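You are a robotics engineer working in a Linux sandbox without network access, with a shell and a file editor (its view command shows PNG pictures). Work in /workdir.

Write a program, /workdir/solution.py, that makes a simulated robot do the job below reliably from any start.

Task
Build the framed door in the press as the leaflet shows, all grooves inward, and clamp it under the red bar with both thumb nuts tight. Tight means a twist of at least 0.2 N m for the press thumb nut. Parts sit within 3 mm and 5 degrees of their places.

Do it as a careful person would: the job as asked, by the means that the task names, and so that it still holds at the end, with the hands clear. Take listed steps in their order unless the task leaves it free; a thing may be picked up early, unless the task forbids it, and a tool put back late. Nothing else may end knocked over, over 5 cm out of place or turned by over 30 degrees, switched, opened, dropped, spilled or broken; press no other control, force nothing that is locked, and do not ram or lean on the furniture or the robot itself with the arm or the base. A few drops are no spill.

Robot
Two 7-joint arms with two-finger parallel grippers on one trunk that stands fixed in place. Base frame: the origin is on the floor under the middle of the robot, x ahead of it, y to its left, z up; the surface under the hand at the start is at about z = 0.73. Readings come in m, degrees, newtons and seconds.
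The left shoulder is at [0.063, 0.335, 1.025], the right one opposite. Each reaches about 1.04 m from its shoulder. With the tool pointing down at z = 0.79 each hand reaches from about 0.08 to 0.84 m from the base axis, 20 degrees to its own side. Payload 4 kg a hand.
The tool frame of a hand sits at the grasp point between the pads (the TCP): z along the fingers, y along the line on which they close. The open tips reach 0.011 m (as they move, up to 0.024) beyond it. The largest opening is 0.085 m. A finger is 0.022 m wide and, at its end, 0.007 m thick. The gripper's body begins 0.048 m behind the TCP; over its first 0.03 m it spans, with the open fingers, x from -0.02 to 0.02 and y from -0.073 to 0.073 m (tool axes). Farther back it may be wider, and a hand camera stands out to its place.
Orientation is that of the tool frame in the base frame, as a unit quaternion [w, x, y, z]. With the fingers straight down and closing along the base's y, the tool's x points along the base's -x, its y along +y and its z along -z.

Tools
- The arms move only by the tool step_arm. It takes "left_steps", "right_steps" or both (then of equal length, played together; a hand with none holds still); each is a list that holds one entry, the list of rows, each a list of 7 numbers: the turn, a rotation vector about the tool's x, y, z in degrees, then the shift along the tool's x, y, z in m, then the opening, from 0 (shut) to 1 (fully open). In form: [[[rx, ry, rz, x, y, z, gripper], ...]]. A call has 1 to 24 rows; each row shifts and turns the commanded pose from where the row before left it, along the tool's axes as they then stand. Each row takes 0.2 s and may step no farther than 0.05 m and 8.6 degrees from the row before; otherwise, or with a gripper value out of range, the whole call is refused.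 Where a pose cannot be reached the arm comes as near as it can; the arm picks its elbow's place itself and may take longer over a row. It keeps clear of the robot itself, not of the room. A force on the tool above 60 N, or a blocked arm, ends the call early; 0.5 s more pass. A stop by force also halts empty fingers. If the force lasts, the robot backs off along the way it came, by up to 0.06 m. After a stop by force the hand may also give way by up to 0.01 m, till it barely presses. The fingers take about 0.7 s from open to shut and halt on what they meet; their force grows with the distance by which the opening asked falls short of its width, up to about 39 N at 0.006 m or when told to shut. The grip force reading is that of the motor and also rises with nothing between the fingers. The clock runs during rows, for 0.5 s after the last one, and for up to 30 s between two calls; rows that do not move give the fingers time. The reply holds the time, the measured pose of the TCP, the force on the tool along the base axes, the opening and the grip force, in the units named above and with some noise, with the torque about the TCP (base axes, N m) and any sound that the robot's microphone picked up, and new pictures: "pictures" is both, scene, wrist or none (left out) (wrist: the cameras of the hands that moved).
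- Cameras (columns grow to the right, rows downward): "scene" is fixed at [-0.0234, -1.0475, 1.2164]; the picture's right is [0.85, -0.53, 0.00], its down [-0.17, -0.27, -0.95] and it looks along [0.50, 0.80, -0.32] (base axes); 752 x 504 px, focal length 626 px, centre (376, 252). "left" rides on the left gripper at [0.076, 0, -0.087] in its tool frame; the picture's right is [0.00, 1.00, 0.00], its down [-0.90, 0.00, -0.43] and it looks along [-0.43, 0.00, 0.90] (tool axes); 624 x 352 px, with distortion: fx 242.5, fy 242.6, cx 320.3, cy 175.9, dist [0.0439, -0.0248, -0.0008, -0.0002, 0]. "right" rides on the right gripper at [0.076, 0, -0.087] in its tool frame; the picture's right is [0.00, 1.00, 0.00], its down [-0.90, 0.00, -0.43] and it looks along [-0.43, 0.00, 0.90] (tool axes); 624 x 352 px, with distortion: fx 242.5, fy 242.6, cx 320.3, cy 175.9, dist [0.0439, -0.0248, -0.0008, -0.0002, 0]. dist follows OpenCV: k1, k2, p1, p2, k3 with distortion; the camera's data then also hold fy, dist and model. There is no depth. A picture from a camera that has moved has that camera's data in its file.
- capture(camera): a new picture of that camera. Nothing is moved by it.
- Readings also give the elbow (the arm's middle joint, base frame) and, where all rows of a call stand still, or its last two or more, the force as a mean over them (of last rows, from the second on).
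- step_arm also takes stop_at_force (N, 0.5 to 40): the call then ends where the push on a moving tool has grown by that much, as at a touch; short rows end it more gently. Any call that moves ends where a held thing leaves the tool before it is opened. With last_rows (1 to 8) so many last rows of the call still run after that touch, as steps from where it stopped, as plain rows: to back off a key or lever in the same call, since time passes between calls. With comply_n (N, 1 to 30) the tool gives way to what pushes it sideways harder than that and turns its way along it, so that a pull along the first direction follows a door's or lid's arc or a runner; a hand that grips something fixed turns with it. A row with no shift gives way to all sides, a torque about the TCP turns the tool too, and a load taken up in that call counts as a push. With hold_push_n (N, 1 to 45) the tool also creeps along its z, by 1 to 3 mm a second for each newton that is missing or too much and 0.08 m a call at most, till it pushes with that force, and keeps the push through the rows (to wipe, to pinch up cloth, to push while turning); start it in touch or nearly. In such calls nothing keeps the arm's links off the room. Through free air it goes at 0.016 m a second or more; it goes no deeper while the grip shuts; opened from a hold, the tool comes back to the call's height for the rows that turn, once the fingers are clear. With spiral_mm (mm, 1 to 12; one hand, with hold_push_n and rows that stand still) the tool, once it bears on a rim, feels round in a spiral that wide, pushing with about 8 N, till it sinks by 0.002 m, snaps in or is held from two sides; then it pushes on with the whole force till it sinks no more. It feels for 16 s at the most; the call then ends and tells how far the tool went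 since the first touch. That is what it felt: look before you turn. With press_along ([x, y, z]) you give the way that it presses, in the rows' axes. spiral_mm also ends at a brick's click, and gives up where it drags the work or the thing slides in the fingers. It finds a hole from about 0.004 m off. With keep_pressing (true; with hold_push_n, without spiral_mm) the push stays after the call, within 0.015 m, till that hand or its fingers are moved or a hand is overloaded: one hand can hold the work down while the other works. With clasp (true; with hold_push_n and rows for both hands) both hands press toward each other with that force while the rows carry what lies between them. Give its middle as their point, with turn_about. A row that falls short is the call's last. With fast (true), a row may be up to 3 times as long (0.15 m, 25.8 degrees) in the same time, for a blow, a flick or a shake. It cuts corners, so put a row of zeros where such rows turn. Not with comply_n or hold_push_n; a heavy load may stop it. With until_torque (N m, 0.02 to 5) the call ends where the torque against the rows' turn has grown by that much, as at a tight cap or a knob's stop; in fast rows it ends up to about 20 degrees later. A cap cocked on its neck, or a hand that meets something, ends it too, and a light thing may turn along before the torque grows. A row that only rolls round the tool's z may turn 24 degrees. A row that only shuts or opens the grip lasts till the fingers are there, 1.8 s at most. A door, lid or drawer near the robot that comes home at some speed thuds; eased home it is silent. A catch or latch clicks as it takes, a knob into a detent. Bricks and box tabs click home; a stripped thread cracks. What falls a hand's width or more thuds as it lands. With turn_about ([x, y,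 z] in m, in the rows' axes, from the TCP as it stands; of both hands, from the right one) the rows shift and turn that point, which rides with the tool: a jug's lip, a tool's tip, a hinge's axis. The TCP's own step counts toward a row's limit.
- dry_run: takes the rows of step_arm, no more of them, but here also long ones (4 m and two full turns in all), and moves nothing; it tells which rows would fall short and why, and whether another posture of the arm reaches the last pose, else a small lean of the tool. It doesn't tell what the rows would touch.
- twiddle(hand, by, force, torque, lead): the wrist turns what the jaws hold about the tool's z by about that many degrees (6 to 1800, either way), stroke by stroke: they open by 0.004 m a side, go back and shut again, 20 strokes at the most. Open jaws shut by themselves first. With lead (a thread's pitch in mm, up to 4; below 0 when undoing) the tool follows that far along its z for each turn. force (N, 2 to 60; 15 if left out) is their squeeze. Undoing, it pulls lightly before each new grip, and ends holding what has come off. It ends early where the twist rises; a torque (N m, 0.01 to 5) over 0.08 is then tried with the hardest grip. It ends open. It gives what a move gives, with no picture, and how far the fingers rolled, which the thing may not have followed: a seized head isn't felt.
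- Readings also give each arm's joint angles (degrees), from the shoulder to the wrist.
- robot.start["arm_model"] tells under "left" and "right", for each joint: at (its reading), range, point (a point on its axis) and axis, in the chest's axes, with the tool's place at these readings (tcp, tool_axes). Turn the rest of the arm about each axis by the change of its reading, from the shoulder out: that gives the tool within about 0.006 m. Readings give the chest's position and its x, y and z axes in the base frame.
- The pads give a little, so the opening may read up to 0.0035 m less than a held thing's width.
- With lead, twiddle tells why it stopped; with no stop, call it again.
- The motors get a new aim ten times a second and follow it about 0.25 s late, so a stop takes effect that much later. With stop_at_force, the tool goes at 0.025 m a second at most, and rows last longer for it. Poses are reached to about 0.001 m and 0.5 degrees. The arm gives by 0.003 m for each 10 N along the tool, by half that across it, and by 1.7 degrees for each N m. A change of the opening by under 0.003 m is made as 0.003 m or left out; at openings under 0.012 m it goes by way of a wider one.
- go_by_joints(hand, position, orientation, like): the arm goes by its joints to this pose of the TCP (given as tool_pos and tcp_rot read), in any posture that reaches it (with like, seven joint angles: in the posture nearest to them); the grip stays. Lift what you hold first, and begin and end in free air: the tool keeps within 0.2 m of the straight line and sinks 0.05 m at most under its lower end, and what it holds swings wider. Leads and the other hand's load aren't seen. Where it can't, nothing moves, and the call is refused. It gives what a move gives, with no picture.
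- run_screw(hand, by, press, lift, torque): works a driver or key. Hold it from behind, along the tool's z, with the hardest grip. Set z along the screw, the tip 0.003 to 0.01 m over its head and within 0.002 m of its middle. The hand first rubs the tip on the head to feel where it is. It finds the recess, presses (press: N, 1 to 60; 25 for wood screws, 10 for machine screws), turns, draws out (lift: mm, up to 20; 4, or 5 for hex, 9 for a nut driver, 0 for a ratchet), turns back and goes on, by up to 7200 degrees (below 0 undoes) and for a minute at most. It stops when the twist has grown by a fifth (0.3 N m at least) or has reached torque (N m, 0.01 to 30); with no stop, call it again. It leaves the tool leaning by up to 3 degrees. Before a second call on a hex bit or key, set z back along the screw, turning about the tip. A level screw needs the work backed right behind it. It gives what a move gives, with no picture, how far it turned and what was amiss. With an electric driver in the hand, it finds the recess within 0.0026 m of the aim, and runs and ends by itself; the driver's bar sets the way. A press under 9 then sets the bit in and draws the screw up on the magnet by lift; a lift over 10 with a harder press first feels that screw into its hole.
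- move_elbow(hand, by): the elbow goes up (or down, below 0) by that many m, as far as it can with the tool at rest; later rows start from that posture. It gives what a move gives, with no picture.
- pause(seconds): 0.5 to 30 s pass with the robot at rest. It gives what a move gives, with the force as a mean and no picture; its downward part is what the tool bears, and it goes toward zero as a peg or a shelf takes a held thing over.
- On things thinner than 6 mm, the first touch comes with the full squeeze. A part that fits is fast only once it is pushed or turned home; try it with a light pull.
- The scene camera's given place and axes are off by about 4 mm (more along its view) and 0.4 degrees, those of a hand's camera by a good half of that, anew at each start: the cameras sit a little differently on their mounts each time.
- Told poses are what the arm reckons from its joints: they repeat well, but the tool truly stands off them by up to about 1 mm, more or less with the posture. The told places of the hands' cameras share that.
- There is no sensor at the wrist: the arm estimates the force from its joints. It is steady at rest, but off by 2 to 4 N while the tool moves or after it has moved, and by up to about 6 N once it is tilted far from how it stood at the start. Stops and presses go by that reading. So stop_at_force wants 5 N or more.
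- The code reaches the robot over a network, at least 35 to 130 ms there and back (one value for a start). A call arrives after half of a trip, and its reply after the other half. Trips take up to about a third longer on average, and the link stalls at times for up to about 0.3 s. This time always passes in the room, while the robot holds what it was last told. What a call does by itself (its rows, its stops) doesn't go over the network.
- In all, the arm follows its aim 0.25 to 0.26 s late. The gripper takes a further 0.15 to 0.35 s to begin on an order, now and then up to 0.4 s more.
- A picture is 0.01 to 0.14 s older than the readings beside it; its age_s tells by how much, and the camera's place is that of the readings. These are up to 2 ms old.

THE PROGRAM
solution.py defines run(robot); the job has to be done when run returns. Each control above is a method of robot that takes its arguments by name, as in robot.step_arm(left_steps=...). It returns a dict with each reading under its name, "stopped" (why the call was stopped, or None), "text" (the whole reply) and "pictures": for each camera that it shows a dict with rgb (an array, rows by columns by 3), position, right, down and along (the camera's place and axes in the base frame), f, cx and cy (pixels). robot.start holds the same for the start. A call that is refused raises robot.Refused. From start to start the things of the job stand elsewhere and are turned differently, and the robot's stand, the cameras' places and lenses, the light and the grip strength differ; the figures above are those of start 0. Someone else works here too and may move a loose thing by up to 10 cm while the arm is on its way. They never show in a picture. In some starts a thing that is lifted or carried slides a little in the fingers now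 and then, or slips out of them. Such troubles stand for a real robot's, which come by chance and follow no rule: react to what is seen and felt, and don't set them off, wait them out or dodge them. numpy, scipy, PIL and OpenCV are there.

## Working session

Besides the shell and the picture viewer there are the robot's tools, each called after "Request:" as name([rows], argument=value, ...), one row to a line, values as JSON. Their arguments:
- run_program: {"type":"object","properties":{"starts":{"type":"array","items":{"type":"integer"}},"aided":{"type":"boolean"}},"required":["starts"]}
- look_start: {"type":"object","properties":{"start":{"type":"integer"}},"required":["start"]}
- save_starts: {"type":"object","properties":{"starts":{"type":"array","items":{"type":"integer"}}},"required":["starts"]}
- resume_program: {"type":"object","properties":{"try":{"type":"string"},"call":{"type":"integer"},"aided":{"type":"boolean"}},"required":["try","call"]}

Start 0 reads:
clock: 0.0
left_tool_pos: [0.3524, 0.1309, 1.1923]
left_tcp_rot: [0.0, 0.0, 1.0, 0.0]
left_wrist_force: [0.0, 0.0, 0.0]
left_moment: [0.0, 0.0, 0.0]
left_finger_gap: 0.0851
left_gripper_force: 0.1
left_joint angles: [33.1, 6.2, -1.1, 73.0, 0.1, 100.8, 145.9]
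left_elbow: [0.1011, 0.3099, 1.443]
right_tool_pos: [0.4253, -0.1753, 1.0928]
right_tcp_rot: [0.001, -0.001, 1.0, 0.001]
right_wrist_force: [0.0, 0.0, 0.0]
right_moment: [0.0, 0.0, 0.0]
right_finger_gap: 0.0851
right_gripper_force: 0.1
right_joint angles: [-10.1, 16.0, -44.2, 83.9, 11.1, 84.5, 146.1]
right_elbow: [0.1692, -0.3571, 1.4309]
chest position: [-0.0, -0.0, 1.0249]
chest axes: [[1.0, 0.0004, 0.0], [-0.0004, 1.0, 0.0], [0.0, 0.0, 1.0]]
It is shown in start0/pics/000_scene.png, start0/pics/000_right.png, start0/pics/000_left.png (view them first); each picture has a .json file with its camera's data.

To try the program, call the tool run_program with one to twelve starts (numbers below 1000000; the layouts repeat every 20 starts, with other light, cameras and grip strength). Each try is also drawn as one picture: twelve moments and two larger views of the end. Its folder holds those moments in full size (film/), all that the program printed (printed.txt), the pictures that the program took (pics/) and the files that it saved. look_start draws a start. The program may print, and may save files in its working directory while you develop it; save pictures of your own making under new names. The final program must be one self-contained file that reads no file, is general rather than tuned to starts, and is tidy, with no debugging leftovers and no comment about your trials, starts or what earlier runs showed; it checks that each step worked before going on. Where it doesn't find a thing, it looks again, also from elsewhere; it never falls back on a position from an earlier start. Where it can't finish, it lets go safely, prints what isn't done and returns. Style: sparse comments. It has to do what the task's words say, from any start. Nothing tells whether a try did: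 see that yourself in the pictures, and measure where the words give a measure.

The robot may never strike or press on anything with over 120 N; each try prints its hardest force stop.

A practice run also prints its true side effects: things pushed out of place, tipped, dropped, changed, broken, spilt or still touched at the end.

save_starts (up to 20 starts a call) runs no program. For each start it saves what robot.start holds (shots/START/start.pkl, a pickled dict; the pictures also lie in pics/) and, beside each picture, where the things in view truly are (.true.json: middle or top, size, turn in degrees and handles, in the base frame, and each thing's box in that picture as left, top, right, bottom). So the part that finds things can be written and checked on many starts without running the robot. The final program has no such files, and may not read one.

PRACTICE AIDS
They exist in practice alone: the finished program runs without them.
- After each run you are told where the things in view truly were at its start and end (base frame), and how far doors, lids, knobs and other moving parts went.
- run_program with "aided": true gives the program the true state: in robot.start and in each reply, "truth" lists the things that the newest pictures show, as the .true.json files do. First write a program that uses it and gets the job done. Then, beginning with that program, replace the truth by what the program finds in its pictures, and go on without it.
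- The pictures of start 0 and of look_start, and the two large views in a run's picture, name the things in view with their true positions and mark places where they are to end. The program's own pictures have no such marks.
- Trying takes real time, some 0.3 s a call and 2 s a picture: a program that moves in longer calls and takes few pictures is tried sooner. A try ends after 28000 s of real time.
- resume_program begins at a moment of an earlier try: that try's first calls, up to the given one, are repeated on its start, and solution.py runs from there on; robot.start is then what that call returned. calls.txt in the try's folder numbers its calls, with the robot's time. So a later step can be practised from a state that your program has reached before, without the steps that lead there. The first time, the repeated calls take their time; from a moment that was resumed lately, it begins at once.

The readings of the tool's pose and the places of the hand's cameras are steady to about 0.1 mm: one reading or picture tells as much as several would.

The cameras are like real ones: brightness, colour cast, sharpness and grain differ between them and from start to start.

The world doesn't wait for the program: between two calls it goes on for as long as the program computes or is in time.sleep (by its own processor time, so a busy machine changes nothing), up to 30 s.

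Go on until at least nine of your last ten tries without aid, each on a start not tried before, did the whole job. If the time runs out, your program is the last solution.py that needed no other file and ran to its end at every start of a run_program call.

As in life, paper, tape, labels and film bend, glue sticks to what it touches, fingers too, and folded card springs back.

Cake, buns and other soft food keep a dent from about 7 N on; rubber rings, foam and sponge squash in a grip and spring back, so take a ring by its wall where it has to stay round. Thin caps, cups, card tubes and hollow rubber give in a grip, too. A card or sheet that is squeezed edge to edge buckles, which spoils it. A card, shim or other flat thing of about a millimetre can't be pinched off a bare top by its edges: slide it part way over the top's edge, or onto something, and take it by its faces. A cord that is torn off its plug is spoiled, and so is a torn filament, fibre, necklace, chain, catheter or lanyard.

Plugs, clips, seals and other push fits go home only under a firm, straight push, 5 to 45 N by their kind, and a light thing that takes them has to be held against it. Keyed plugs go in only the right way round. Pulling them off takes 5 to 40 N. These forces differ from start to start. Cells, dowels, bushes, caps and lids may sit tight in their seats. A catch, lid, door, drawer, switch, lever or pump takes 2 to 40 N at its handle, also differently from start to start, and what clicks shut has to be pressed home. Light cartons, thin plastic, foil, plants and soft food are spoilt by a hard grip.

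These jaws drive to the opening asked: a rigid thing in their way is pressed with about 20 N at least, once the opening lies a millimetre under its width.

```bash
cd /workdir; ls -laR . | head -50; cat start0/pics/*.json; nproc; free -g; python3 -V
```

```text
.:
total 16
drwxr-xr-x  4 agent agent 4096 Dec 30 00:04 .
drwxr-xr-x 22 root  root  4096 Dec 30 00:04 ..
drwxr-xr-x  2 agent agent 4096 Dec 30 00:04 pics
drwxr-xr-x  3 agent agent 4096 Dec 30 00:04 start0

./pics:
total 8
drwxr-xr-x 2 agent agent 4096 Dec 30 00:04 .
drwxr-xr-x 4 agent agent 4096 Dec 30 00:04 ..

./start0:
total 12
drwxr-xr-x 3 agent agent 4096 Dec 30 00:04 .
drwxr-xr-x 4 agent agent 4096 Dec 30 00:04 ..
drwxr-xr-x 2 agent agent 4096 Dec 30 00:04 pics

./start0/pics:
total 1232
drwxr-xr-x 2 agent agent   4096 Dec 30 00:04 .
drwxr-xr-x 3 agent agent   4096 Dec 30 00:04 ..
-rw-r--r-- 1 agent agent    277 Jan  1  1970 000_left.json
-rw-r--r-- 1 agent agent 337866 Jan  1  1970 000_left.png
-rw-r--r-- 1 agent agent    276 Jan  1  1970 000_right.json
-rw-r--r-- 1 agent agent 317936 Jan  1  1970 000_right.png
-rw-r--r-- 1 agent agent    200 Jan  1  1970 000_scene.json
-rw-r--r-- 1 agent agent 577581 Jan  1  1970 000_scene.png
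{"position": [0.2775, 0.1306, 1.2794], "right": [0.0013, 1.0, -0.0008], "down": [0.9035, -0.0009, 0.4285], "along": [0.4285, -0.0013, -0.9035], "f": 242.5, "cx": 320.3, "cy": 175.9, "fy": 242.6, "dist": [0.0439, -0.0248, -0.0008, -0.0002, 0], "model": "radial", "age_s": 0.083}{"position": [0.3504, -0.1754, 1.1801], "right": [-0.0006, 1.0, 0.0006], "down": [0.9027, 0.0003, 0.4302], "along": [0.4303, 0.0009, -0.9027], "f": 242.5, "cx": 320.3, "cy": 175.9, "fy": 242.6, "dist": [0.0439, -0.0248, -0.0008, -0.0002, 0], "model": "radial", "age_s": 0.097}{"position": [-0.0234, -1.0475, 1.2164], "right": [0.8482, -0.5296, 0.0], "down": [-0.1693, -0.2712, -0.9475], "along": [0.5018, 0.8037, -0.3197], "f": 626.2, "cx": 376.0, "cy": 252.0, "age_s": 0.086}2
               total        used        free      shared  buff/cache   available
Mem:               3           0           3           0           0           3
Swap:              0           0           0
Python 3.13.15
```

View /workdir/start0/pics/000_scene.png

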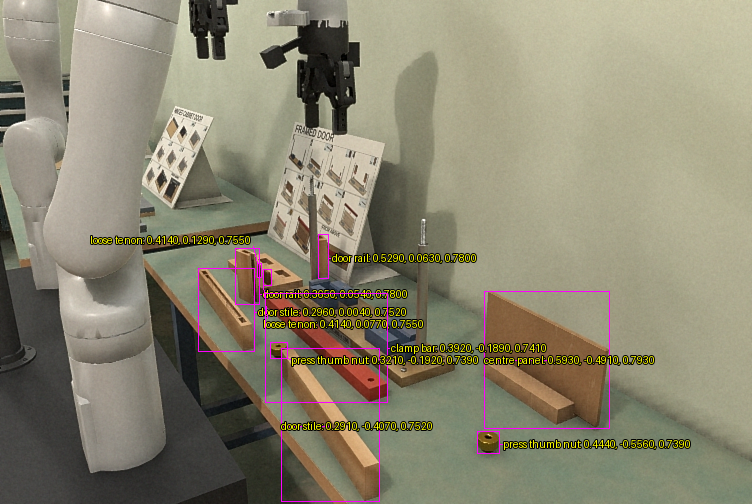

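View /workdir/start0/pics/000_right.png

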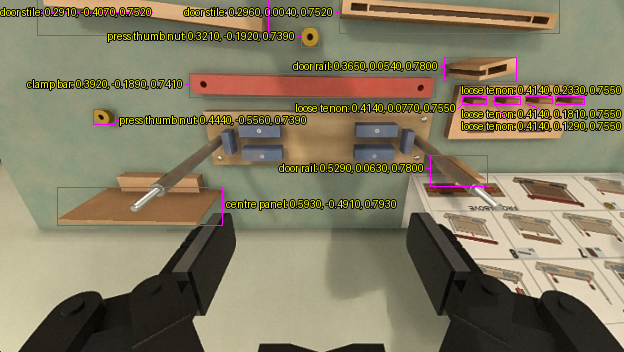

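View /workdir/start0/pics/000_left.png

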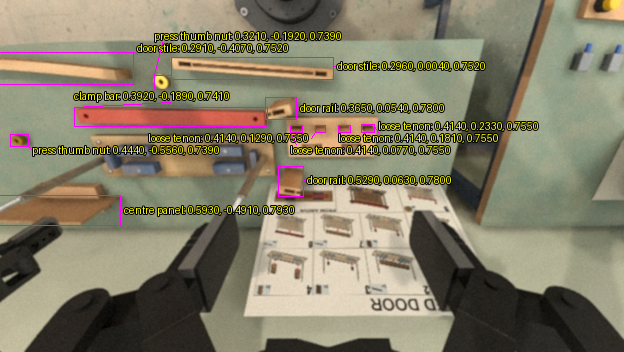

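Request:
save_starts(starts=[0,1,2,3,4,5,6,7,8,9,10,11,12,13,14,15,16,17,18,19])

```text
shots/0: start.pkl, pics/000_scene.true.json, pics/000_right.true.json, pics/000_left.true.json
shots/1: start.pkl, pics/000_scene.true.json, pics/000_right.true.json, pics/000_left.true.json
shots/2: start.pkl, pics/000_scene.true.json, pics/000_right.true.json, pics/000_left.true.json
shots/3: start.pkl, pics/000_scene.true.json, pics/000_right.true.json, pics/000_left.true.json
shots/4: start.pkl, pics/000_scene.true.json, pics/000_right.true.json, pics/000_left.true.json
shots/5: start.pkl, pics/000_scene.true.json, pics/000_right.true.json, pics/000_left.true.json
shots/6: start.pkl, pics/000_scene.true.json, pics/000_right.true.json, pics/000_left.true.json
shots/7: start.pkl, pics/000_scene.true.json, pics/000_right.true.json, pics/000_left.true.json
shots/8: start.pkl, pics/000_scene.true.json, pics/000_right.true.json, pics/000_left.true.json
shots/9: start.pkl, pics/000_scene.true.json, pics/000_right.true.json, pics/000_left.true.json
shots/10: start.pkl, pics/000_scene.true.json, pics/000_right.true.json, pics/000_left.true.json
shots/11: start.pkl, pics/000_scene.true.json, pics/000_right.true.json, pics/000_left.true.json
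shots/12: start.pkl, pics/000_scene.true.json, pics/000_right.true.json, pics/000_left.true.json
shots/13: start.pkl, pics/000_scene.true.json, pics/000_right.true.json, pics/000_left.true.json
shots/14: start.pkl, pics/000_scene.true.json, pics/000_right.true.json, pics/000_left.true.json
shots/15: start.pkl, pics/000_scene.true.json, pics/000_right.true.json, pics/000_left.true.json
shots/16: start.pkl, pics/000_scene.true.json, pics/000_right.true.json, pics/000_left.true.json
shots/17: start.pkl, pics/000_scene.true.json, pics/000_right.true.json, pics/000_left.true.json
shots/18: start.pkl, pics/000_scene.true.json, pics/000_right.true.json, pics/000_left.true.json
shots/19: start.pkl, pics/000_scene.true.json, pics/000_right.true.json, pics/000_left.true.json
```

```bash
cd /workdir; ls shots/0 shots/0/pics; cat shots/0/pics/000_scene.true.json; echo; cat shots/0/pics/000_right.true.json; echo; python3 -c "
import pickle
s=pickle.load(open('shots/0/start.pkl','rb'))
for k,v in s.items():
    if k=='pictures':
        for c,p in v.items(): print(c,{a:(b if a!='rgb' else b.shape) for a,b in p.items()})
    else: print(k,':',v)
"; pip list 2>/dev/null
```

```text
shots/0:
pics
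start.pkl

shots/0/pics:
000_left.json
000_left.png
000_left.true.json
000_right.json
000_right.png
000_right.true.json
000_scene.json
000_scene.png
000_scene.true.json
{"time_s": 0.0, "things": [{"name": "door stile", "centre": [0.296, 0.004, 0.752], "size": [0.3, 0.018, 0.045], "yaw": -94.0, "tilt": 0, "foot_top_z": [0.73, 0.775], "box": [198, 268, 254, 351]}, {"name": "door stile", "centre": [0.291, -0.407, 0.752], "size": [0.3, 0.018, 0.045], "yaw": -96.0, "tilt": 180, "foot_top_z": [0.73, 0.775], "box": [281, 348, 379, 501]}, {"name": "door rail", "centre": [0.529, 0.063, 0.78], "size": [0.045, 0.018, 0.1], "yaw": 79.0, "tilt": 0, "foot_top_z": [0.73, 0.83], "box": [318, 234, 328, 278]}, {"name": "door rail", "centre": [0.365, 0.054, 0.78], "size": [0.045, 0.018, 0.1], "yaw": -78.0, "tilt": 0, "foot_top_z": [0.73, 0.83], "box": [235, 248, 259, 304]}, {"name": "loose tenon", "centre": [0.414, 0.233, 0.755], "size": [0.022, 0.008, 0.038], "yaw": -90.0, "tilt": 0, "foot_top_z": [0.736, 0.774]}, {"name": "loose tenon", "centre": [0.414, 0.181, 0.755], "size": [0.022, 0.008, 0.038], "yaw": -90.0, "tilt": 0, "foot_top_z": [0.736, 0.774]}, {"name": "loose tenon", "centre": [0.414, 0.129, 0.755], "size": [0.022, 0.008, 0.038], "yaw": -90.0, "tilt": 0, "foot_top_z": [0.736, 0.774], "box": [257, 263, 261, 277]}, {"name": "loose tenon", "centre": [0.414, 0.077, 0.755], "size": [0.022, 0.008, 0.038], "yaw": -90.0, "tilt": 0, "foot_top_z": [0.736, 0.774], "box": [263, 269, 271, 285]}, {"name": "centre panel", "centre": [0.593, -0.491, 0.793], "size": [0.224, 0.006, 0.114], "yaw": -92.0, "tilt": 0, "foot_top_z": [0.736, 0.85], "box": [484, 291, 609, 428]}, {"name": "clamp bar", "centre": [0.392, -0.189, 0.741], "size": [0.396, 0.03, 0.022], "yaw": -91.0, "tilt": 0, "foot_top_z":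 [0.73, 0.752], "box": [265, 293, 387, 402]}, {"name": "press thumb nut", "centre": [0.321, -0.192, 0.739], "size": [0.026, 0.026, 0.018], "yaw": -16.0, "tilt": 0, "foot_top_z": [0.73, 0.748], "box": [270, 342, 287, 358]}, {"name": "press thumb nut", "centre": [0.444, -0.556, 0.739], "size": [0.026, 0.026, 0.018], "yaw": -113.0, "tilt": 0, "foot_top_z": [0.73, 0.748], "box": [477, 431, 499, 453]}]}
{"time_s": 0.0, "things": [{"name": "door stile", "centre": [0.296, 0.004, 0.752], "size": [0.3, 0.018, 0.045], "yaw": -94.0, "tilt": 0, "foot_top_z": [0.73, 0.775], "box": [339, -3, 559, 33]}, {"name": "door stile", "centre": [0.291, -0.407, 0.752], "size": [0.3, 0.018, 0.045], "yaw": -96.0, "tilt": 180, "foot_top_z": [0.73, 0.775], "box": [37, -13, 268, 35]}, {"name": "door rail", "centre": [0.529, 0.063, 0.78], "size": [0.045, 0.018, 0.1], "yaw": 79.0, "tilt": 0, "foot_top_z": [0.73, 0.83], "box": [430, 155, 487, 186]}, {"name": "door rail", "centre": [0.365, 0.054, 0.78], "size": [0.045, 0.018, 0.1], "yaw": -78.0, "tilt": 0, "foot_top_z": [0.73, 0.83], "box": [444, 57, 516, 81]}, {"name": "loose tenon", "centre": [0.414, 0.233, 0.755], "size": [0.022, 0.008, 0.038], "yaw": -90.0, "tilt": 0, "foot_top_z": [0.736, 0.774], "box": [555, 96, 584, 104]}, {"name": "loose tenon", "centre": [0.414, 0.181, 0.755], "size": [0.022, 0.008, 0.038], "yaw": -90.0, "tilt": 0, "foot_top_z": [0.736, 0.774], "box": [525, 96, 552, 103]}, {"name": "loose tenon", "centre": [0.414, 0.129, 0.755], "size": [0.022, 0.008, 0.038], "yaw": -90.0, "tilt": 0, "foot_top_z": [0.736, 0.774], "box": [494, 96, 520, 104]}, {"name": "loose tenon", "centre": [0.414, 0.077, 0.755], "size": [0.022, 0.008, 0.038], "yaw": -90.0, "tilt": 0, "foot_top_z": [0.736, 0.774], "box": [462, 96, 486, 104]}, {"name": "centre panel",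 "centre": [0.593, -0.491, 0.793], "size": [0.224, 0.006, 0.114], "yaw": -92.0, "tilt": 0, "foot_top_z": [0.736, 0.85], "box": [57, 187, 222, 225]}, {"name": "clamp bar", "centre": [0.392, -0.189, 0.741], "size": [0.396, 0.03, 0.022], "yaw": -91.0, "tilt": 0, "foot_top_z": [0.73, 0.752], "box": [189, 73, 435, 97]}, {"name": "press thumb nut", "centre": [0.321, -0.192, 0.739], "size": [0.026, 0.026, 0.018], "yaw": -16.0, "tilt": 0, "foot_top_z": [0.73, 0.748], "box": [301, 27, 319, 47]}, {"name": "press thumb nut", "centre": [0.444, -0.556, 0.739], "size": [0.026, 0.026, 0.018], "yaw": -113.0, "tilt": 0, "foot_top_z": [0.73, 0.748], "box": [93, 109, 115, 124]}]}
stopped : None
text : clock: 0.0
left_tool_pos: [0.3524, 0.1309, 1.1923]
left_tcp_rot: [0.0, 0.0, 1.0, 0.0]
left_wrist_force: [0.0, 0.0, 0.0]
left_moment: [0.0, 0.0, 0.0]
left_finger_gap: 0.0851
left_gripper_force: 0.1
left_joint angles: [33.1, 6.2, -1.1, 73.0, 0.1, 100.8, 145.9]
left_elbow: [0.1011, 0.3099, 1.443]
right_tool_pos: [0.4253, -0.1753, 1.0928]
right_tcp_rot: [0.001, -0.001, 1.0, 0.001]
right_wrist_force: [0.0, 0.0, 0.0]
right_moment: [0.0, 0.0, 0.0]
right_finger_gap: 0.0851
right_gripper_force: 0.1
right_joint angles: [-10.1, 16.0, -44.2, 83.9, 11.1, 84.5, 146.1]
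right_elbow: [0.1692, -0.3571, 1.4309]
chest position: [-0.0, -0.0, 1.0249]
chest axes: [[1.0, 0.0004, 0.0], [-0.0004, 1.0, 0.0], [0.0, 0.0, 1.0]]
clock : 0.0
left_tool_pos : [0.3524, 0.1309, 1.1923]
left_tcp_rot : [0.0, 0.0, 1.0, 0.0]
left_wrist_force : [0.0, 0.0, 0.0]
left_moment : [0.0, 0.0, 0.0]
left_finger_gap : 0.0851
left_gripper_force : 0.1
left_joint angles : [33.1, 6.2, -1.1, 73.0, 0.1, 100.8, 145.9]
left_elbow : [0.1011, 0.3099, 1.443]
right_tool_pos : [0.4253, -0.1753, 1.0928]
right_tcp_rot : [0.001, -0.001, 1.0, 0.001]
right_wrist_force : [0.0, 0.0, 0.0]
right_moment : [0.0, 0.0, 0.0]
right_finger_gap : 0.0851
right_gripper_force : 0.1
right_joint angles : [-10.1, 16.0, -44.2, 83.9, 11.1, 84.5, 146.1]
right_elbow : [0.1692, -0.3571, 1.4309]
chest position : [-0.0, -0.0, 1.0249]
chest axes : [[1.0, 0.0004, 0.0], [-0.0004, 1.0, 0.0], [0.0, 0.0, 1.0]]
scene {'position': array([-0.0234, -1.0475,  1.2164]), 'right': array([ 0.8482, -0.5296,  0.    ]), 'down': array([-0.1693, -0.2712, -0.9475]), 'along': array([ 0.5018,  0.8037, -0.3197]), 'f': 626.2, 'cx': 376.0, 'cy': 252.0, 'age_s': 0.086, 'rgb': (504, 752, 3)}
right {'position': array([ 0.3504, -0.1754,  1.1801]), 'right': array([-6.e-04,  1.e+00,  6.e-04]), 'down': array([9.027e-01, 3.000e-04, 4.302e-01]), 'along': array([ 4.303e-01,  9.000e-04, -9.027e-01]), 'f': 242.5, 'cx': 320.3, 'cy': 175.9, 'fy': 242.6, 'dist': array([ 0.0439, -0.0248, -0.0008, -0.0002,  0.    ]), 'model': 'radial', 'age_s': 0.097, 'rgb': (352, 624, 3)}
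left {'position': array([0.2775, 0.1306, 1.2794]), 'right': array([ 1.3e-03,  1.0e+00, -8.0e-04]), 'down': array([ 9.035e-01, -9.000e-04,  4.285e-01]), 'along': array([ 0.4285, -0.0013, -0.9035]), 'f': 242.5, 'cx': 320.3, 'cy': 175.9, 'fy': 242.6, 'dist': array([ 0.0439, -0.0248, -0.0008, -0.0002,  0.    ]), 'model': 'radial', 'age_s': 0.083, 'rgb': (352, 624, 3)}
arm_model : {'left': {'at': [33.09, 6.19, -1.12, 73.04, 0.12, 100.77, 145.86], 'range': [[-175.0, 175.0], [-126.0, 126.0], [-175.0, 175.0], [2.0, 145.0], [-175.0, 175.0], [-117.0, 117.0], [-175.0, 175.0]], 'point': [[0.06, 0.33, -0.1284], [0.0629, 0.3345, 0.0], [0.0854, 0.3275, 0.2092], [0.1008, 0.3098, 0.4183], [0.2666, 0.1895, 0.4573], [0.3526, 0.1309, 0.4771], [0.3525, 0.1308, 0.3096]], 'axis': [[0.0, 0.0, -1.0], [0.5459, 0.8378, 0.0], [0.0903, -0.0588, 0.9942], [0.5621, 0.8271, -0.0021], [0.8127, -0.5519, 0.1869], [0.5618, 0.8273, 0.0], [-0.0001, 0.0, -1.0]], 'slides': [False, False, False, False, False, False, False], 'tcp': [0.3525, 0.1308, 0.1676], 'tool_axes': [[-1.0, 0.0006, 0.0001], [0.0006, 1.0, 0.0], [-0.0001, 0.0, -1.0]]}, 'right': {'at': [-10.11, 15.98, -44.2, 83.86, 11.12, 84.49, 146.07], 'range': [[-175.0, 175.0], [-126.0, 126.0], [-175.0, 175.0], [2.0, 145.0], [-175.0, 175.0], [-117.0, 117.0], [-175.0, 175.0]], 'point': [[0.06, -0.33, -0.1284], [0.0591, -0.3353, 0.0], [0.115, -0.3517, 0.2022], [0.1686, -0.3567, 0.4057], [0.3372, -0.2353, 0.3874], [0.4245, -0.1762, 0.3775], [0.4248, -0.1758, 0.2101]], 'axis': [[0.0, 0.0, 1.0], [0.1755, 0.9845, 0.0], [-0.2711, 0.0483, -0.9613], [-0.534, 0.8234, 0.192], [-0.8252, -0.557, 0.0935], [-0.5594, 0.8289, 0.0], [-0.002, -0.0013, 1.0]], 'slides': [False, False, False, False, False, False, False], 'tcp': [0.4251, -0.1756, 0.068], 'tool_axes': [[-1.0, -0.0015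, -0.002], [-0.0015, 1.0, 0.0013], [0.002, 0.0013, -1.0]]}}
```

```bash
cd /workdir; mkdir -p v; python3 -c "
import cv2,numpy as np
for b in range(4):
    ims=[cv2.imread(f'shots/{i}/pics/000_scene.png') for i in range(b*5,b*5+5)]
    print([i.shape for i in ims])
ims=[cv2.resize(cv2.imread(f'shots/{i}/pics/000_scene.png'),(752,504)) for i in range(20)]
for b in range(4):
    x=ims[b*6:b*6+6]
    while len(x)<6: x.append(np.zeros_like(ims[0]))
    cv2.imwrite(f'v/sc{b}.png',np.vstack([np.hstack(x[0:2]),np.hstack(x[2:4]),np.hstack(x[4:6])]))
"
```

```text
[(504, 752, 3), (504, 752, 3), (504, 752, 3), (504, 752, 3), (504, 752, 3)]
[(504, 752, 3), (504, 752, 3), (504, 752, 3), (504, 752, 3), (504, 752, 3)]
[(504, 752, 3), (504, 752, 3), (504, 752, 3), (504, 752, 3), (504, 752, 3)]
[(504, 752, 3), (504, 752, 3), (504, 752, 3), (504, 752, 3), (504, 752, 3)]
```

View /workdir/v/sc0.png

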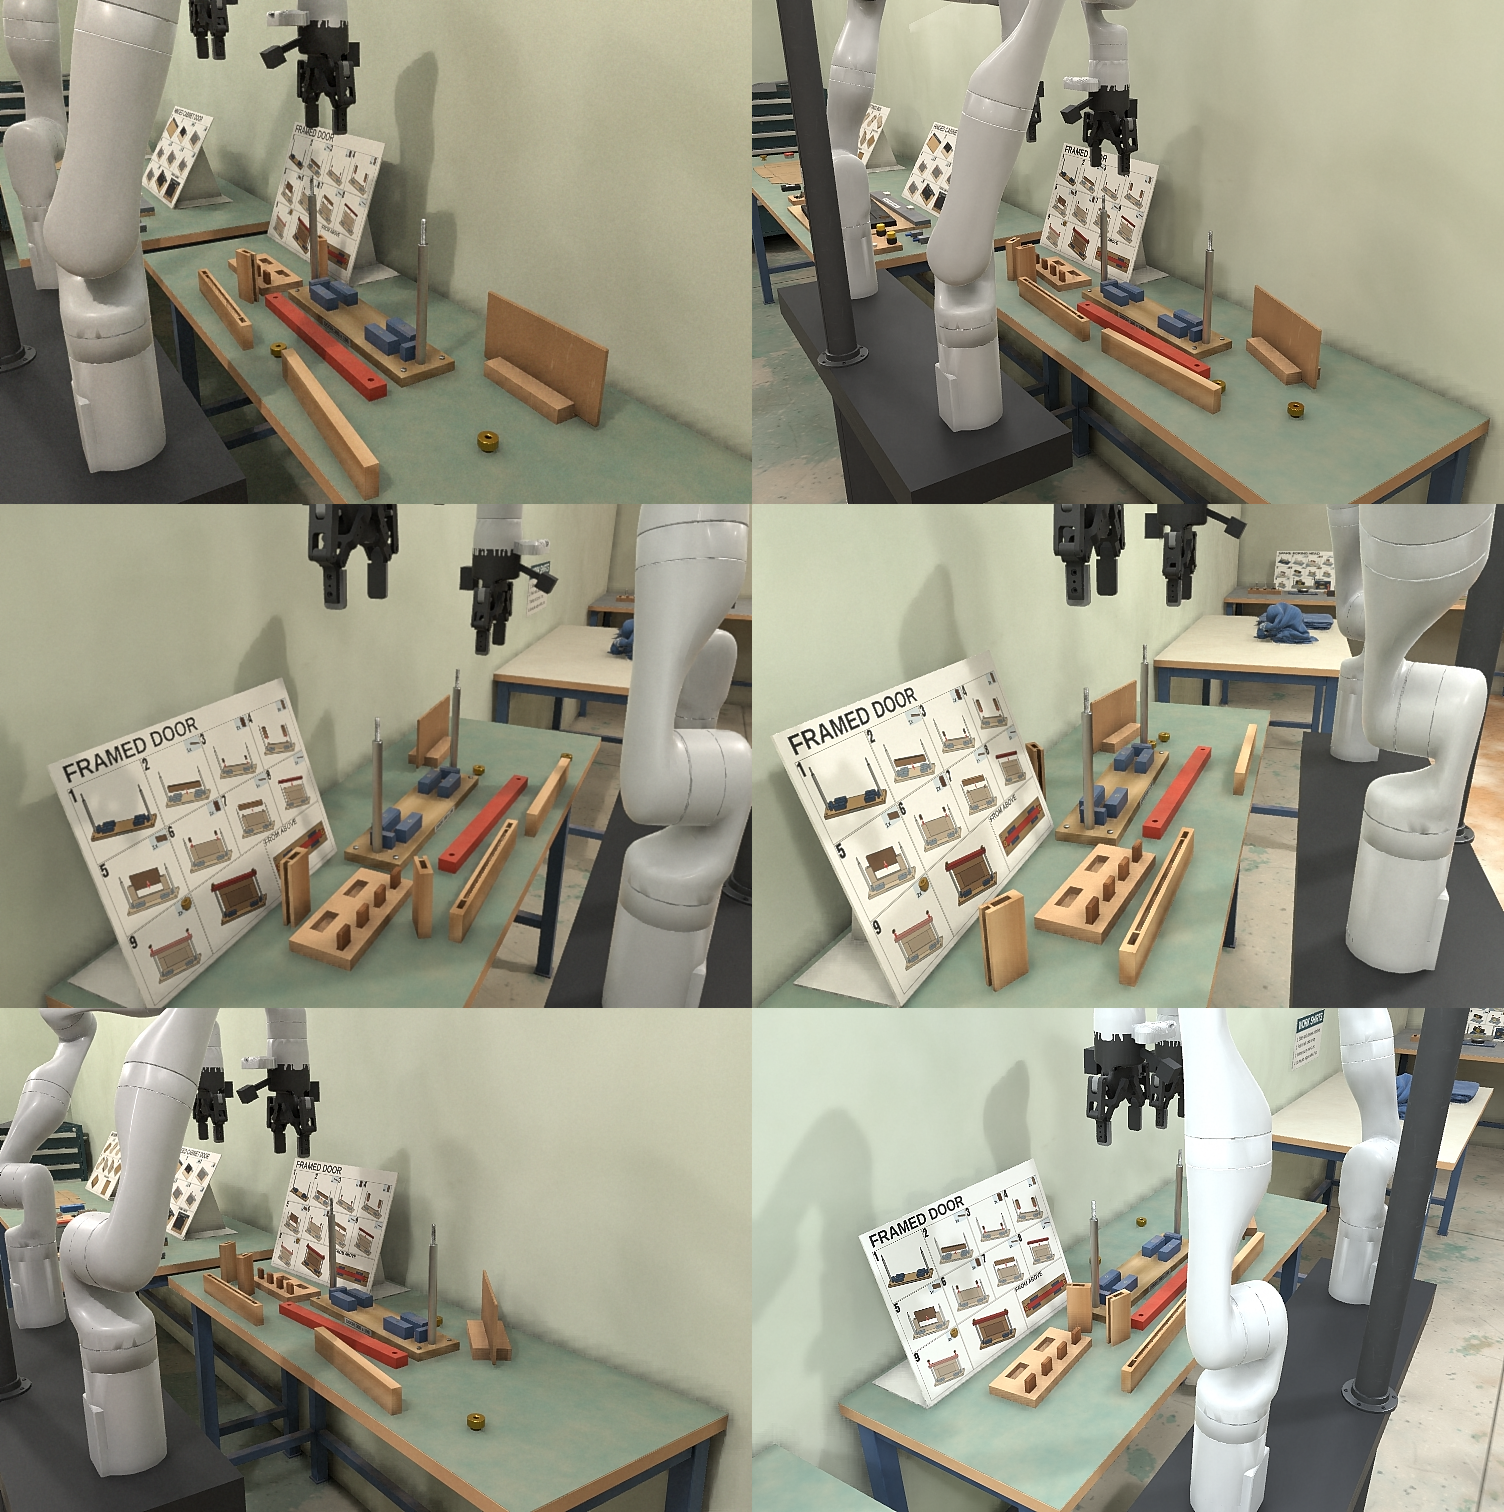

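View /workdir/v/sc1.png

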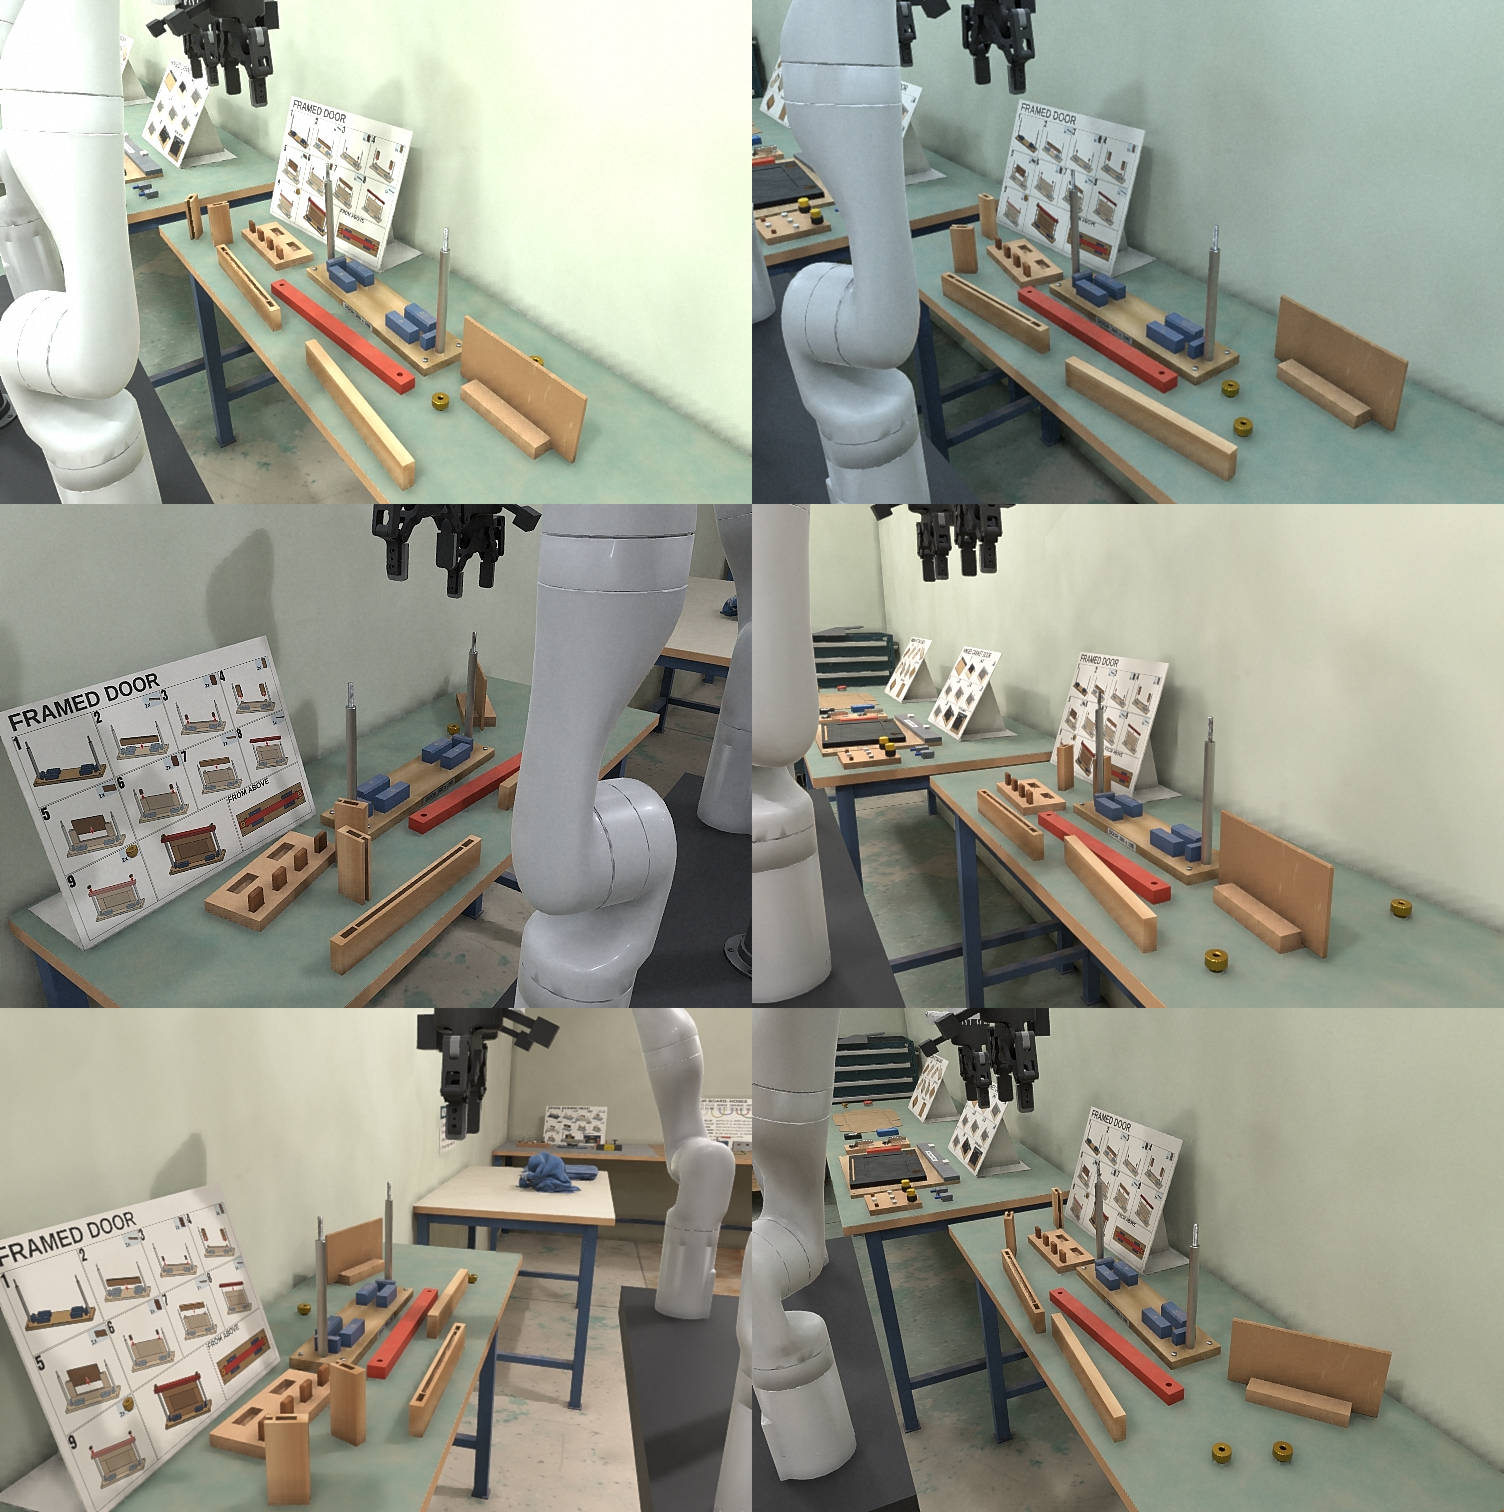

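```bash
cd /workdir; python3 -c "
import json,pickle
for i in range(20):
    s=pickle.load(open(f'shots/{i}/start.pkl','rb'))
    print('== start',i,'L',s['left_tool_pos'],'R',s['right_tool_pos'],'scene',s['pictures']['scene']['position'], s['pictures']['right']['rgb'].shape, s['pictures']['right']['f'])
    seen={}
    for c in ['scene','right','left']:
        for t in json.load(open(f'shots/{i}/pics/000_{c}.true.json'))['things']:
            seen[(t['name'],tuple(t['centre']))]=t
    o=''
    for k,t in sorted(seen.items()):
        o+=' %s(%.3f,%.3f,%.3f|%d,%d)'%(t['name'].split()[-1],*t['centre'],t['yaw'],t['tilt'])
    print(o)
    if i==0 or True: print(set((t['name'].split()[-1],tuple(t['size'])) for t in seen.values())) if i<3 else None
"
```

```text
== start 0 L [0.3524, 0.1309, 1.1923] R [0.4253, -0.1753, 1.0928] scene [-0.0234 -1.0475  1.2164] (352, 624, 3) 242.5
 panel(0.593,-0.491,0.793|-92,0) bar(0.392,-0.189,0.741|-91,0) rail(0.365,0.054,0.780|-78,0) rail(0.529,0.063,0.780|79,0) stile(0.291,-0.407,0.752|-96,180) stile(0.296,0.004,0.752|-94,0) tenon(0.414,0.077,0.755|-90,0) tenon(0.414,0.129,0.755|-90,0) tenon(0.414,0.181,0.755|-90,0) tenon(0.414,0.233,0.755|-90,0) nut(0.321,-0.192,0.739|-16,0) nut(0.444,-0.556,0.739|-113,0)
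{('rail', (0.045, 0.018, 0.1)), ('stile', (0.3, 0.018, 0.045)), ('bar', (0.396, 0.03, 0.022)), ('tenon', (0.022, 0.008, 0.038)), ('panel', (0.224, 0.006, 0.114)), ('nut', (0.026, 0.026, 0.018))}
== start 1 L [0.426, 0.1736, 1.0971] R [0.4136, -0.202, 1.0874] scene [-0.3107 -1.2671  1.3352] (352, 624, 3) 242.5
 panel(0.612,-0.482,0.793|-107,0) bar(0.448,-0.247,0.741|-89,0) rail(0.418,0.167,0.780|4,0) rail(0.418,0.231,0.780|34,0) stile(0.373,-0.035,0.752|-92,0) stile(0.385,-0.389,0.752|-86,180) leaflet(0.671,0.221,0.875|-88,0) tenon(0.480,0.102,0.755|-96,0) tenon(0.485,0.154,0.755|-96,0) tenon(0.490,0.206,0.755|-96,0) tenon(0.495,0.258,0.755|-96,0) nut(0.442,-0.490,0.739|-100,0) nut(0.494,-0.620,0.739|148,0) holder(0.512,0.178,0.739|-96,0)
{('rail', (0.045, 0.018, 0.1)), ('stile', (0.3, 0.018, 0.045)), ('bar', (0.396, 0.03, 0.022)), ('tenon', (0.022, 0.008, 0.038)), ('leaflet', (0.42, 0.136, 0.29)), ('panel', (0.224, 0.006, 0.114)), ('nut', (0.026, 0.026, 0.018)), ('holder', (0.2, 0.09, 0.018))}
== start 2 L [0.3929, 0.3753, 1.1846] R [0.373, -0.0483, 1.0627] scene [0.0784 0.9732 1.2641] (352, 624, 3) 242.5
 panel(0.583,-0.350,0.793|-87,0) bar(0.361,-0.067,0.741|-92,0) rail(0.348,0.284,0.780|-56,0) rail(0.513,0.340,0.780|92,0) stile(0.280,-0.196,0.752|-90,180) stile(0.300,0.142,0.752|-89,0) leaflet(0.621,0.365,0.875|-90,0) tenon(0.414,0.227,0.755|-90,0) tenon(0.414,0.279,0.755|-90,0) tenon(0.414,0.331,0.755|-90,0) tenon(0.414,0.383,0.755|-90,0) nut(0.294,-0.441,0.739|-26,0) nut(0.450,-0.281,0.739|-92,0)
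{('rail', (0.045, 0.018, 0.1)), ('stile', (0.3, 0.018, 0.045)), ('bar', (0.396, 0.03, 0.022)), ('tenon', (0.022, 0.008, 0.038)), ('leaflet', (0.42, 0.136, 0.29)), ('panel', (0.224, 0.006, 0.114)), ('nut', (0.026, 0.026, 0.018))}
== start 3 L [0.3926, 0.3761, 1.1389] R [0.3763, 0.0027, 1.0937] scene [0.1941 0.981  1.199 ] (352, 624, 3) 242.5
 panel(0.576,-0.312,0.793|-99,0) bar(0.377,-0.073,0.741|-93,0) rail(0.466,0.482,0.780|61,0) rail(0.625,0.026,0.780|134,0) stile(0.273,-0.231,0.752|-90,180) stile(0.330,0.309,0.752|88,0) leaflet(0.617,0.344,0.875|-90,0) tenon(0.386,0.221,0.755|-96,0) tenon(0.392,0.273,0.755|-96,0) tenon(0.397,0.325,0.755|-96,0) tenon(0.402,0.376,0.755|-96,0) nut(0.468,-0.341,0.739|79,0) nut(0.486,-0.280,0.739|-67,0) holder(0.418,0.296,0.739|-96,0)
== start 4 L [0.448, 0.3082, 1.1046] R [0.4547, -0.0658, 1.1043] scene [-0.1364 -1.1991  1.2291] (352, 624, 3) 242.5
 panel(0.743,-0.292,0.793|-128,0) bar(0.531,-0.084,0.741|-86,0) rail(0.497,0.271,0.780|35,0) rail(0.513,0.412,0.780|30,0) stile(0.434,0.214,0.752|-90,0) stile(0.451,-0.271,0.752|-97,180) leaflet(0.749,0.278,0.875|-84,0) tenon(0.564,0.177,0.755|-90,0) tenon(0.564,0.229,0.755|-90,0) tenon(0.564,0.281,0.755|-90,0) tenon(0.564,0.333,0.755|-90,0) nut(0.502,-0.522,0.739|109,0) nut(0.732,-0.150,0.739|-94,0) holder(0.588,0.255,0.739|-90,0)
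== start 5 L [0.3623, 0.1015, 1.1537] R [0.4188, -0.1886, 1.0976] scene [-0.1784  0.9928  1.4593] (352, 624, 3) 242.5
 panel(0.406,-0.566,0.793|-63,0) bar(0.390,-0.192,0.741|-89,0) rail(0.394,0.056,0.780|73,0) rail(0.476,0.064,0.780|27,0) stile(0.302,-0.301,0.752|-88,180) stile(0.313,0.034,0.752|-86,0) leaflet(0.619,0.177,0.875|-90,0) tenon(0.430,0.276,0.755|-84,0) tenon(0.435,0.225,0.755|-84,0) tenon(0.440,0.173,0.755|-84,0) tenon(0.445,0.121,0.755|-84,0) nut(0.601,-0.181,0.739|-11,0) nut(0.619,-0.425,0.739|30,0) holder(0.462,0.201,0.739|-84,0)
== start 6 L [0.4512, 0.3576, 1.1117] R [0.3728, -0.0483, 1.164] scene [ 0.0522 -0.8614  1.3515] (352, 624, 3) 242.5
 panel(0.583,-0.425,0.793|-90,0) bar(0.475,-0.095,0.741|-85,0) rail(0.408,0.439,0.780|-126,0) rail(0.444,0.364,0.780|-6,0) stile(0.391,-0.292,0.752|-94,180) stile(0.401,0.123,0.752|-92,0) leaflet(0.701,0.256,0.875|-82,0) tenon(0.510,0.195,0.755|-92,0) tenon(0.512,0.247,0.755|-92,0) tenon(0.513,0.299,0.755|-92,0) tenon(0.515,0.351,0.755|-92,0) nut(0.511,-0.348,0.739|91,0) nut(0.697,-0.365,0.739|140,0) holder(0.536,0.272,0.739|-92,0)
== start 7 L [0.3701, 0.2722, 1.167] R [0.3613, -0.106, 1.1777] scene [-0.0836 -0.9081  1.3317] (352, 624, 3) 242.5
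 panel(0.674,-0.471,0.793|-96,0) bar(0.491,-0.115,0.741|-88,0) rail(0.455,0.259,0.780|135,0) rail(0.584,0.396,0.780|91,0) stile(0.395,0.045,0.752|-84,0) stile(0.411,-0.349,0.752|-83,180) tenon(0.524,0.134,0.755|-99,0) tenon(0.532,0.185,0.755|-99,0) tenon(0.540,0.237,0.755|-99,0) tenon(0.548,0.288,0.755|-99,0) nut(0.506,-0.448,0.739|71,0) nut(0.559,-0.377,0.739|141,0)
== start 8 L [0.3451, 0.15, 1.1783] R [0.4419, -0.1257, 1.1] scene [-0.0822  0.7829  1.3105] (352, 624, 3) 242.5
 panel(0.629,-0.504,0.793|-52,0) bar(0.430,-0.202,0.741|-95,0) rail(0.416,0.186,0.780|176,0) rail(0.472,0.124,0.780|16,0) stile(0.334,0.164,0.752|-92,0) stile(0.368,-0.302,0.752|-91,180) tenon(0.488,0.300,0.755|-80,0) tenon(0.496,0.248,0.755|-80,0) tenon(0.505,0.197,0.755|-80,0) tenon(0.513,0.146,0.755|-80,0) nut(0.322,-0.215,0.739|13,0) nut(0.608,-0.378,0.739|-138,0)
== start 9 L [0.354, 0.1277, 1.1849] R [0.3552, -0.1259, 1.1848] scene [ 0.077  -1.0455  1.1274] (352, 624, 3) 242.5
 panel(0.611,-0.469,0.793|-95,0) bar(0.516,-0.160,0.741|-88,0) rail(0.643,0.237,0.780|37,0) rail(0.662,0.095,0.780|-148,0) stile(0.429,0.019,0.752|-90,0) stile(0.455,-0.311,0.752|-96,180) tenon(0.511,0.117,0.755|-93,0) tenon(0.513,0.169,0.755|-93,0) tenon(0.516,0.221,0.755|-93,0) tenon(0.519,0.273,0.755|-93,0) nut(0.485,-0.528,0.739|28,0) nut(0.779,-0.544,0.739|97,0)
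== start 10 L [0.3968, 0.2328, 1.1216] R [0.4477, -0.1035, 1.1322] scene [0.2627 0.9656 1.172 ] (352, 624, 3) 242.5
 panel(0.751,-0.384,0.793|-105,0) bar(0.542,-0.084,0.741|-89,0) rail(0.520,0.285,0.780|-22,0) rail(0.537,0.423,0.780|20,0) stile(0.439,0.106,0.752|-90,0) stile(0.493,-0.218,0.752|-90,180) tenon(0.596,0.185,0.755|-94,0) tenon(0.600,0.237,0.755|-94,0) tenon(0.604,0.289,0.755|-94,0) tenon(0.608,0.341,0.755|-94,0) nut(0.483,-0.414,0.739|-53,0) nut(0.759,-0.109,0.739|11,0) holder(0.626,0.261,0.739|-94,0)
== start 11 L [0.4386, 0.1399, 1.1033] R [0.4044, -0.2192, 1.1619] scene [ 0.1496 -1.052   1.3107] (352, 624, 3) 242.5
 panel(0.716,-0.537,0.793|-52,0) bar(0.526,-0.256,0.741|-84,0) rail(0.491,0.189,0.780|67,0) rail(0.654,0.302,0.780|-98,0) stile(0.445,-0.337,0.752|-94,180) stile(0.446,-0.021,0.752|85,0) leaflet(0.769,0.155,0.875|-88,0) tenon(0.569,0.219,0.755|-90,0) tenon(0.570,0.063,0.755|-90,0) tenon(0.570,0.115,0.755|-90,0) tenon(0.570,0.167,0.755|-90,0) nut(0.538,-0.581,0.739|70,0) nut(0.612,-0.617,0.739|-177,0) holder(0.594,0.141,0.739|-90,0)
== start 12 L [0.3591, 0.1117, 1.1803] R [0.4235, -0.1796, 1.1153] scene [-0.1131 -1.0558  1.3   ] (352, 624, 3) 242.5
 panel(0.498,-0.574,0.793|-103,0) bar(0.366,-0.167,0.741|-88,0) rail(0.300,0.191,0.780|76,0) rail(0.512,0.152,0.780|-168,0) stile(0.302,-0.388,0.752|-83,180) stile(0.303,-0.009,0.752|-86,0) leaflet(0.621,0.215,0.875|-90,0) tenon(0.414,0.077,0.755|-90,0) tenon(0.414,0.129,0.755|-90,0) tenon(0.414,0.181,0.755|-90,0) tenon(0.414,0.233,0.755|-90,0) nut(0.379,-0.541,0.739|-52,0) nut(0.588,-0.416,0.739|117,0)
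== start 13 L [0.3971, 0.2325, 1.166] R [0.3627, -0.1001, 1.1498] scene [ 0.0747 -0.9471  1.2803] (352, 624, 3) 242.5
 panel(0.552,-0.450,0.793|-88,0) bar(0.498,-0.085,0.741|-91,0) rail(0.431,0.376,0.780|158,0) rail(0.477,0.267,0.780|-156,0) stile(0.395,-0.240,0.752|-85,180) stile(0.423,0.095,0.752|-90,0) tenon(0.513,0.201,0.755|-103,0) tenon(0.525,0.252,0.755|-103,0) tenon(0.536,0.303,0.755|-103,0) tenon(0.547,0.353,0.755|-103,0) nut(0.476,-0.342,0.739|3,0) nut(0.733,-0.386,0.739|-59,0)
== start 14 L [0.404, 0.2211, 1.1671] R [0.3713, -0.0584, 1.1815] scene [0.0107 0.8776 1.1957] (352, 624, 3) 242.5
 panel(0.538,-0.493,0.793|-82,0) bar(0.387,-0.090,0.741|-88,0) rail(0.308,0.310,0.780|35,0) rail(0.512,0.322,0.780|46,0) stile(0.286,-0.316,0.752|-92,180) stile(0.293,0.060,0.752|-83,0) leaflet(0.626,0.262,0.875|-91,0) tenon(0.396,0.313,0.755|-86,0) tenon(0.400,0.262,0.755|-86,0) tenon(0.404,0.210,0.755|-86,0) tenon(0.408,0.158,0.755|-86,0) nut(0.443,-0.392,0.739|52,0) nut(0.562,-0.112,0.739|59,0) holder(0.426,0.237,0.739|-86,0)
== start 15 L [0.4086, 0.3585, 1.1622] R [0.3752, -0.0283, 1.0627] scene [0.0204 1.1791 1.4938] (352, 624, 3) 242.5
 panel(0.412,-0.440,0.793|-67,0) bar(0.357,-0.045,0.741|-93,0) rail(0.359,0.225,0.780|-53,0) rail(0.364,0.351,0.780|64,0) stile(0.283,0.201,0.752|98,0) stile(0.308,-0.255,0.752|-90,180) leaflet(0.622,0.286,0.875|-89,0) tenon(0.428,0.211,0.755|-90,0) tenon(0.429,0.263,0.755|-90,0) tenon(0.429,0.315,0.755|-90,0) tenon(0.429,0.367,0.755|-90,0) nut(0.268,-0.301,0.739|75,0) nut(0.587,-0.249,0.739|-10,0) holder(0.453,0.289,0.739|-90,0)
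== start 16 L [0.38, 0.3884, 1.1613] R [0.3761, -0.0191, 1.1269] scene [ 0.0687 -0.9253  1.2979] (352, 624, 3) 242.5
 panel(0.537,-0.371,0.793|-88,0) bar(0.368,-0.050,0.741|-94,0) rail(0.323,0.468,0.780|83,0) rail(0.432,0.478,0.780|-130,0) stile(0.299,-0.202,0.752|-93,180) stile(0.311,0.161,0.752|-90,0) leaflet(0.608,0.355,0.875|-85,0) tenon(0.388,0.378,0.755|-90,0) tenon(0.389,0.222,0.755|-90,0) tenon(0.389,0.274,0.755|-90,0) tenon(0.389,0.326,0.755|-90,0) nut(0.349,-0.281,0.739|103,0) nut(0.363,-0.451,0.739|-67,0) holder(0.413,0.300,0.739|-90,0)
== start 17 L [0.418, 0.3473, 1.1013] R [0.3733, -0.0487, 1.1427] scene [ 0.0784 -0.8998  1.2019] (352, 624, 3) 242.5
 panel(0.397,-0.378,0.793|-88,0) bar(0.368,-0.008,0.741|-94,0) rail(0.346,0.311,0.780|94,0) rail(0.435,0.508,0.780|31,0) stile(0.286,-0.178,0.752|-89,180) stile(0.299,0.157,0.752|-92,0) leaflet(0.615,0.306,0.875|-86,0) tenon(0.429,0.243,0.755|-92,0) tenon(0.431,0.295,0.755|-92,0) tenon(0.433,0.347,0.755|-92,0) tenon(0.435,0.399,0.755|-92,0) nut(0.331,-0.340,0.739|-92,0) nut(0.610,-0.219,0.739|-12,0) holder(0.456,0.321,0.739|-92,0)
== start 18 L [0.3985, 0.2294, 1.097] R [0.4481, -0.1039, 1.1302] scene [-0.0183 -0.9098  1.3195] (352, 624, 3) 242.5
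 panel(0.628,-0.499,0.793|-90,0) bar(0.541,-0.250,0.741|92,0) rail(0.518,0.220,0.780|-43,0) rail(0.540,0.348,0.780|-39,0) stile(0.451,-0.271,0.752|-82,180) stile(0.462,0.088,0.752|-87,0) leaflet(0.769,0.256,0.875|-90,0) tenon(0.579,0.131,0.755|-90,0) tenon(0.579,0.183,0.755|-90,0) tenon(0.579,0.235,0.755|-90,0) tenon(0.579,0.287,0.755|-90,0) nut(0.780,-0.260,0.739|41,0) nut(0.792,-0.311,0.739|17,0) holder(0.603,0.209,0.739|-90,0)
== start 19 L [0.408, 0.213, 1.138] R [0.4284, -0.1673, 1.114] scene [0.142  0.8728 1.2339] (352, 624, 3) 242.5
 panel(0.686,-0.439,0.793|-93,0) bar(0.486,-0.231,0.741|-92,0) rail(0.614,0.179,0.780|-152,0) rail(0.657,-0.041,0.780|147,0) stile(0.396,0.027,0.752|-86,0) stile(0.407,-0.295,0.752|-88,180) leaflet(0.721,0.265,0.875|-90,0) tenon(0.457,0.299,0.755|-89,0) tenon(0.458,0.247,0.755|-89,0) tenon(0.459,0.195,0.755|-89,0) tenon(0.460,0.143,0.755|-89,0) nut(0.447,-0.499,0.739|67,0) nut(0.530,-0.492,0.739|11,0) holder(0.482,0.221,0.739|-89,0)
```

```bash
cd /workdir; python3 -c "
import cv2,numpy as np
im=cv2.imread('shots/3/pics/000_scene.png')
src=np.float32([[22,228],[240,145],[305,330],[152,500]])
dst=np.float32([[0,0],[1400,0],[1400,1000],[0,1000]])
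cv2.imwrite('v/leaf.png',cv2.warpPerspective(im,cv2.getPerspectiveTransform(src,dst),(1400,1000),flags=cv2.INTER_CUBIC))
"
```

```text
(no output)
```

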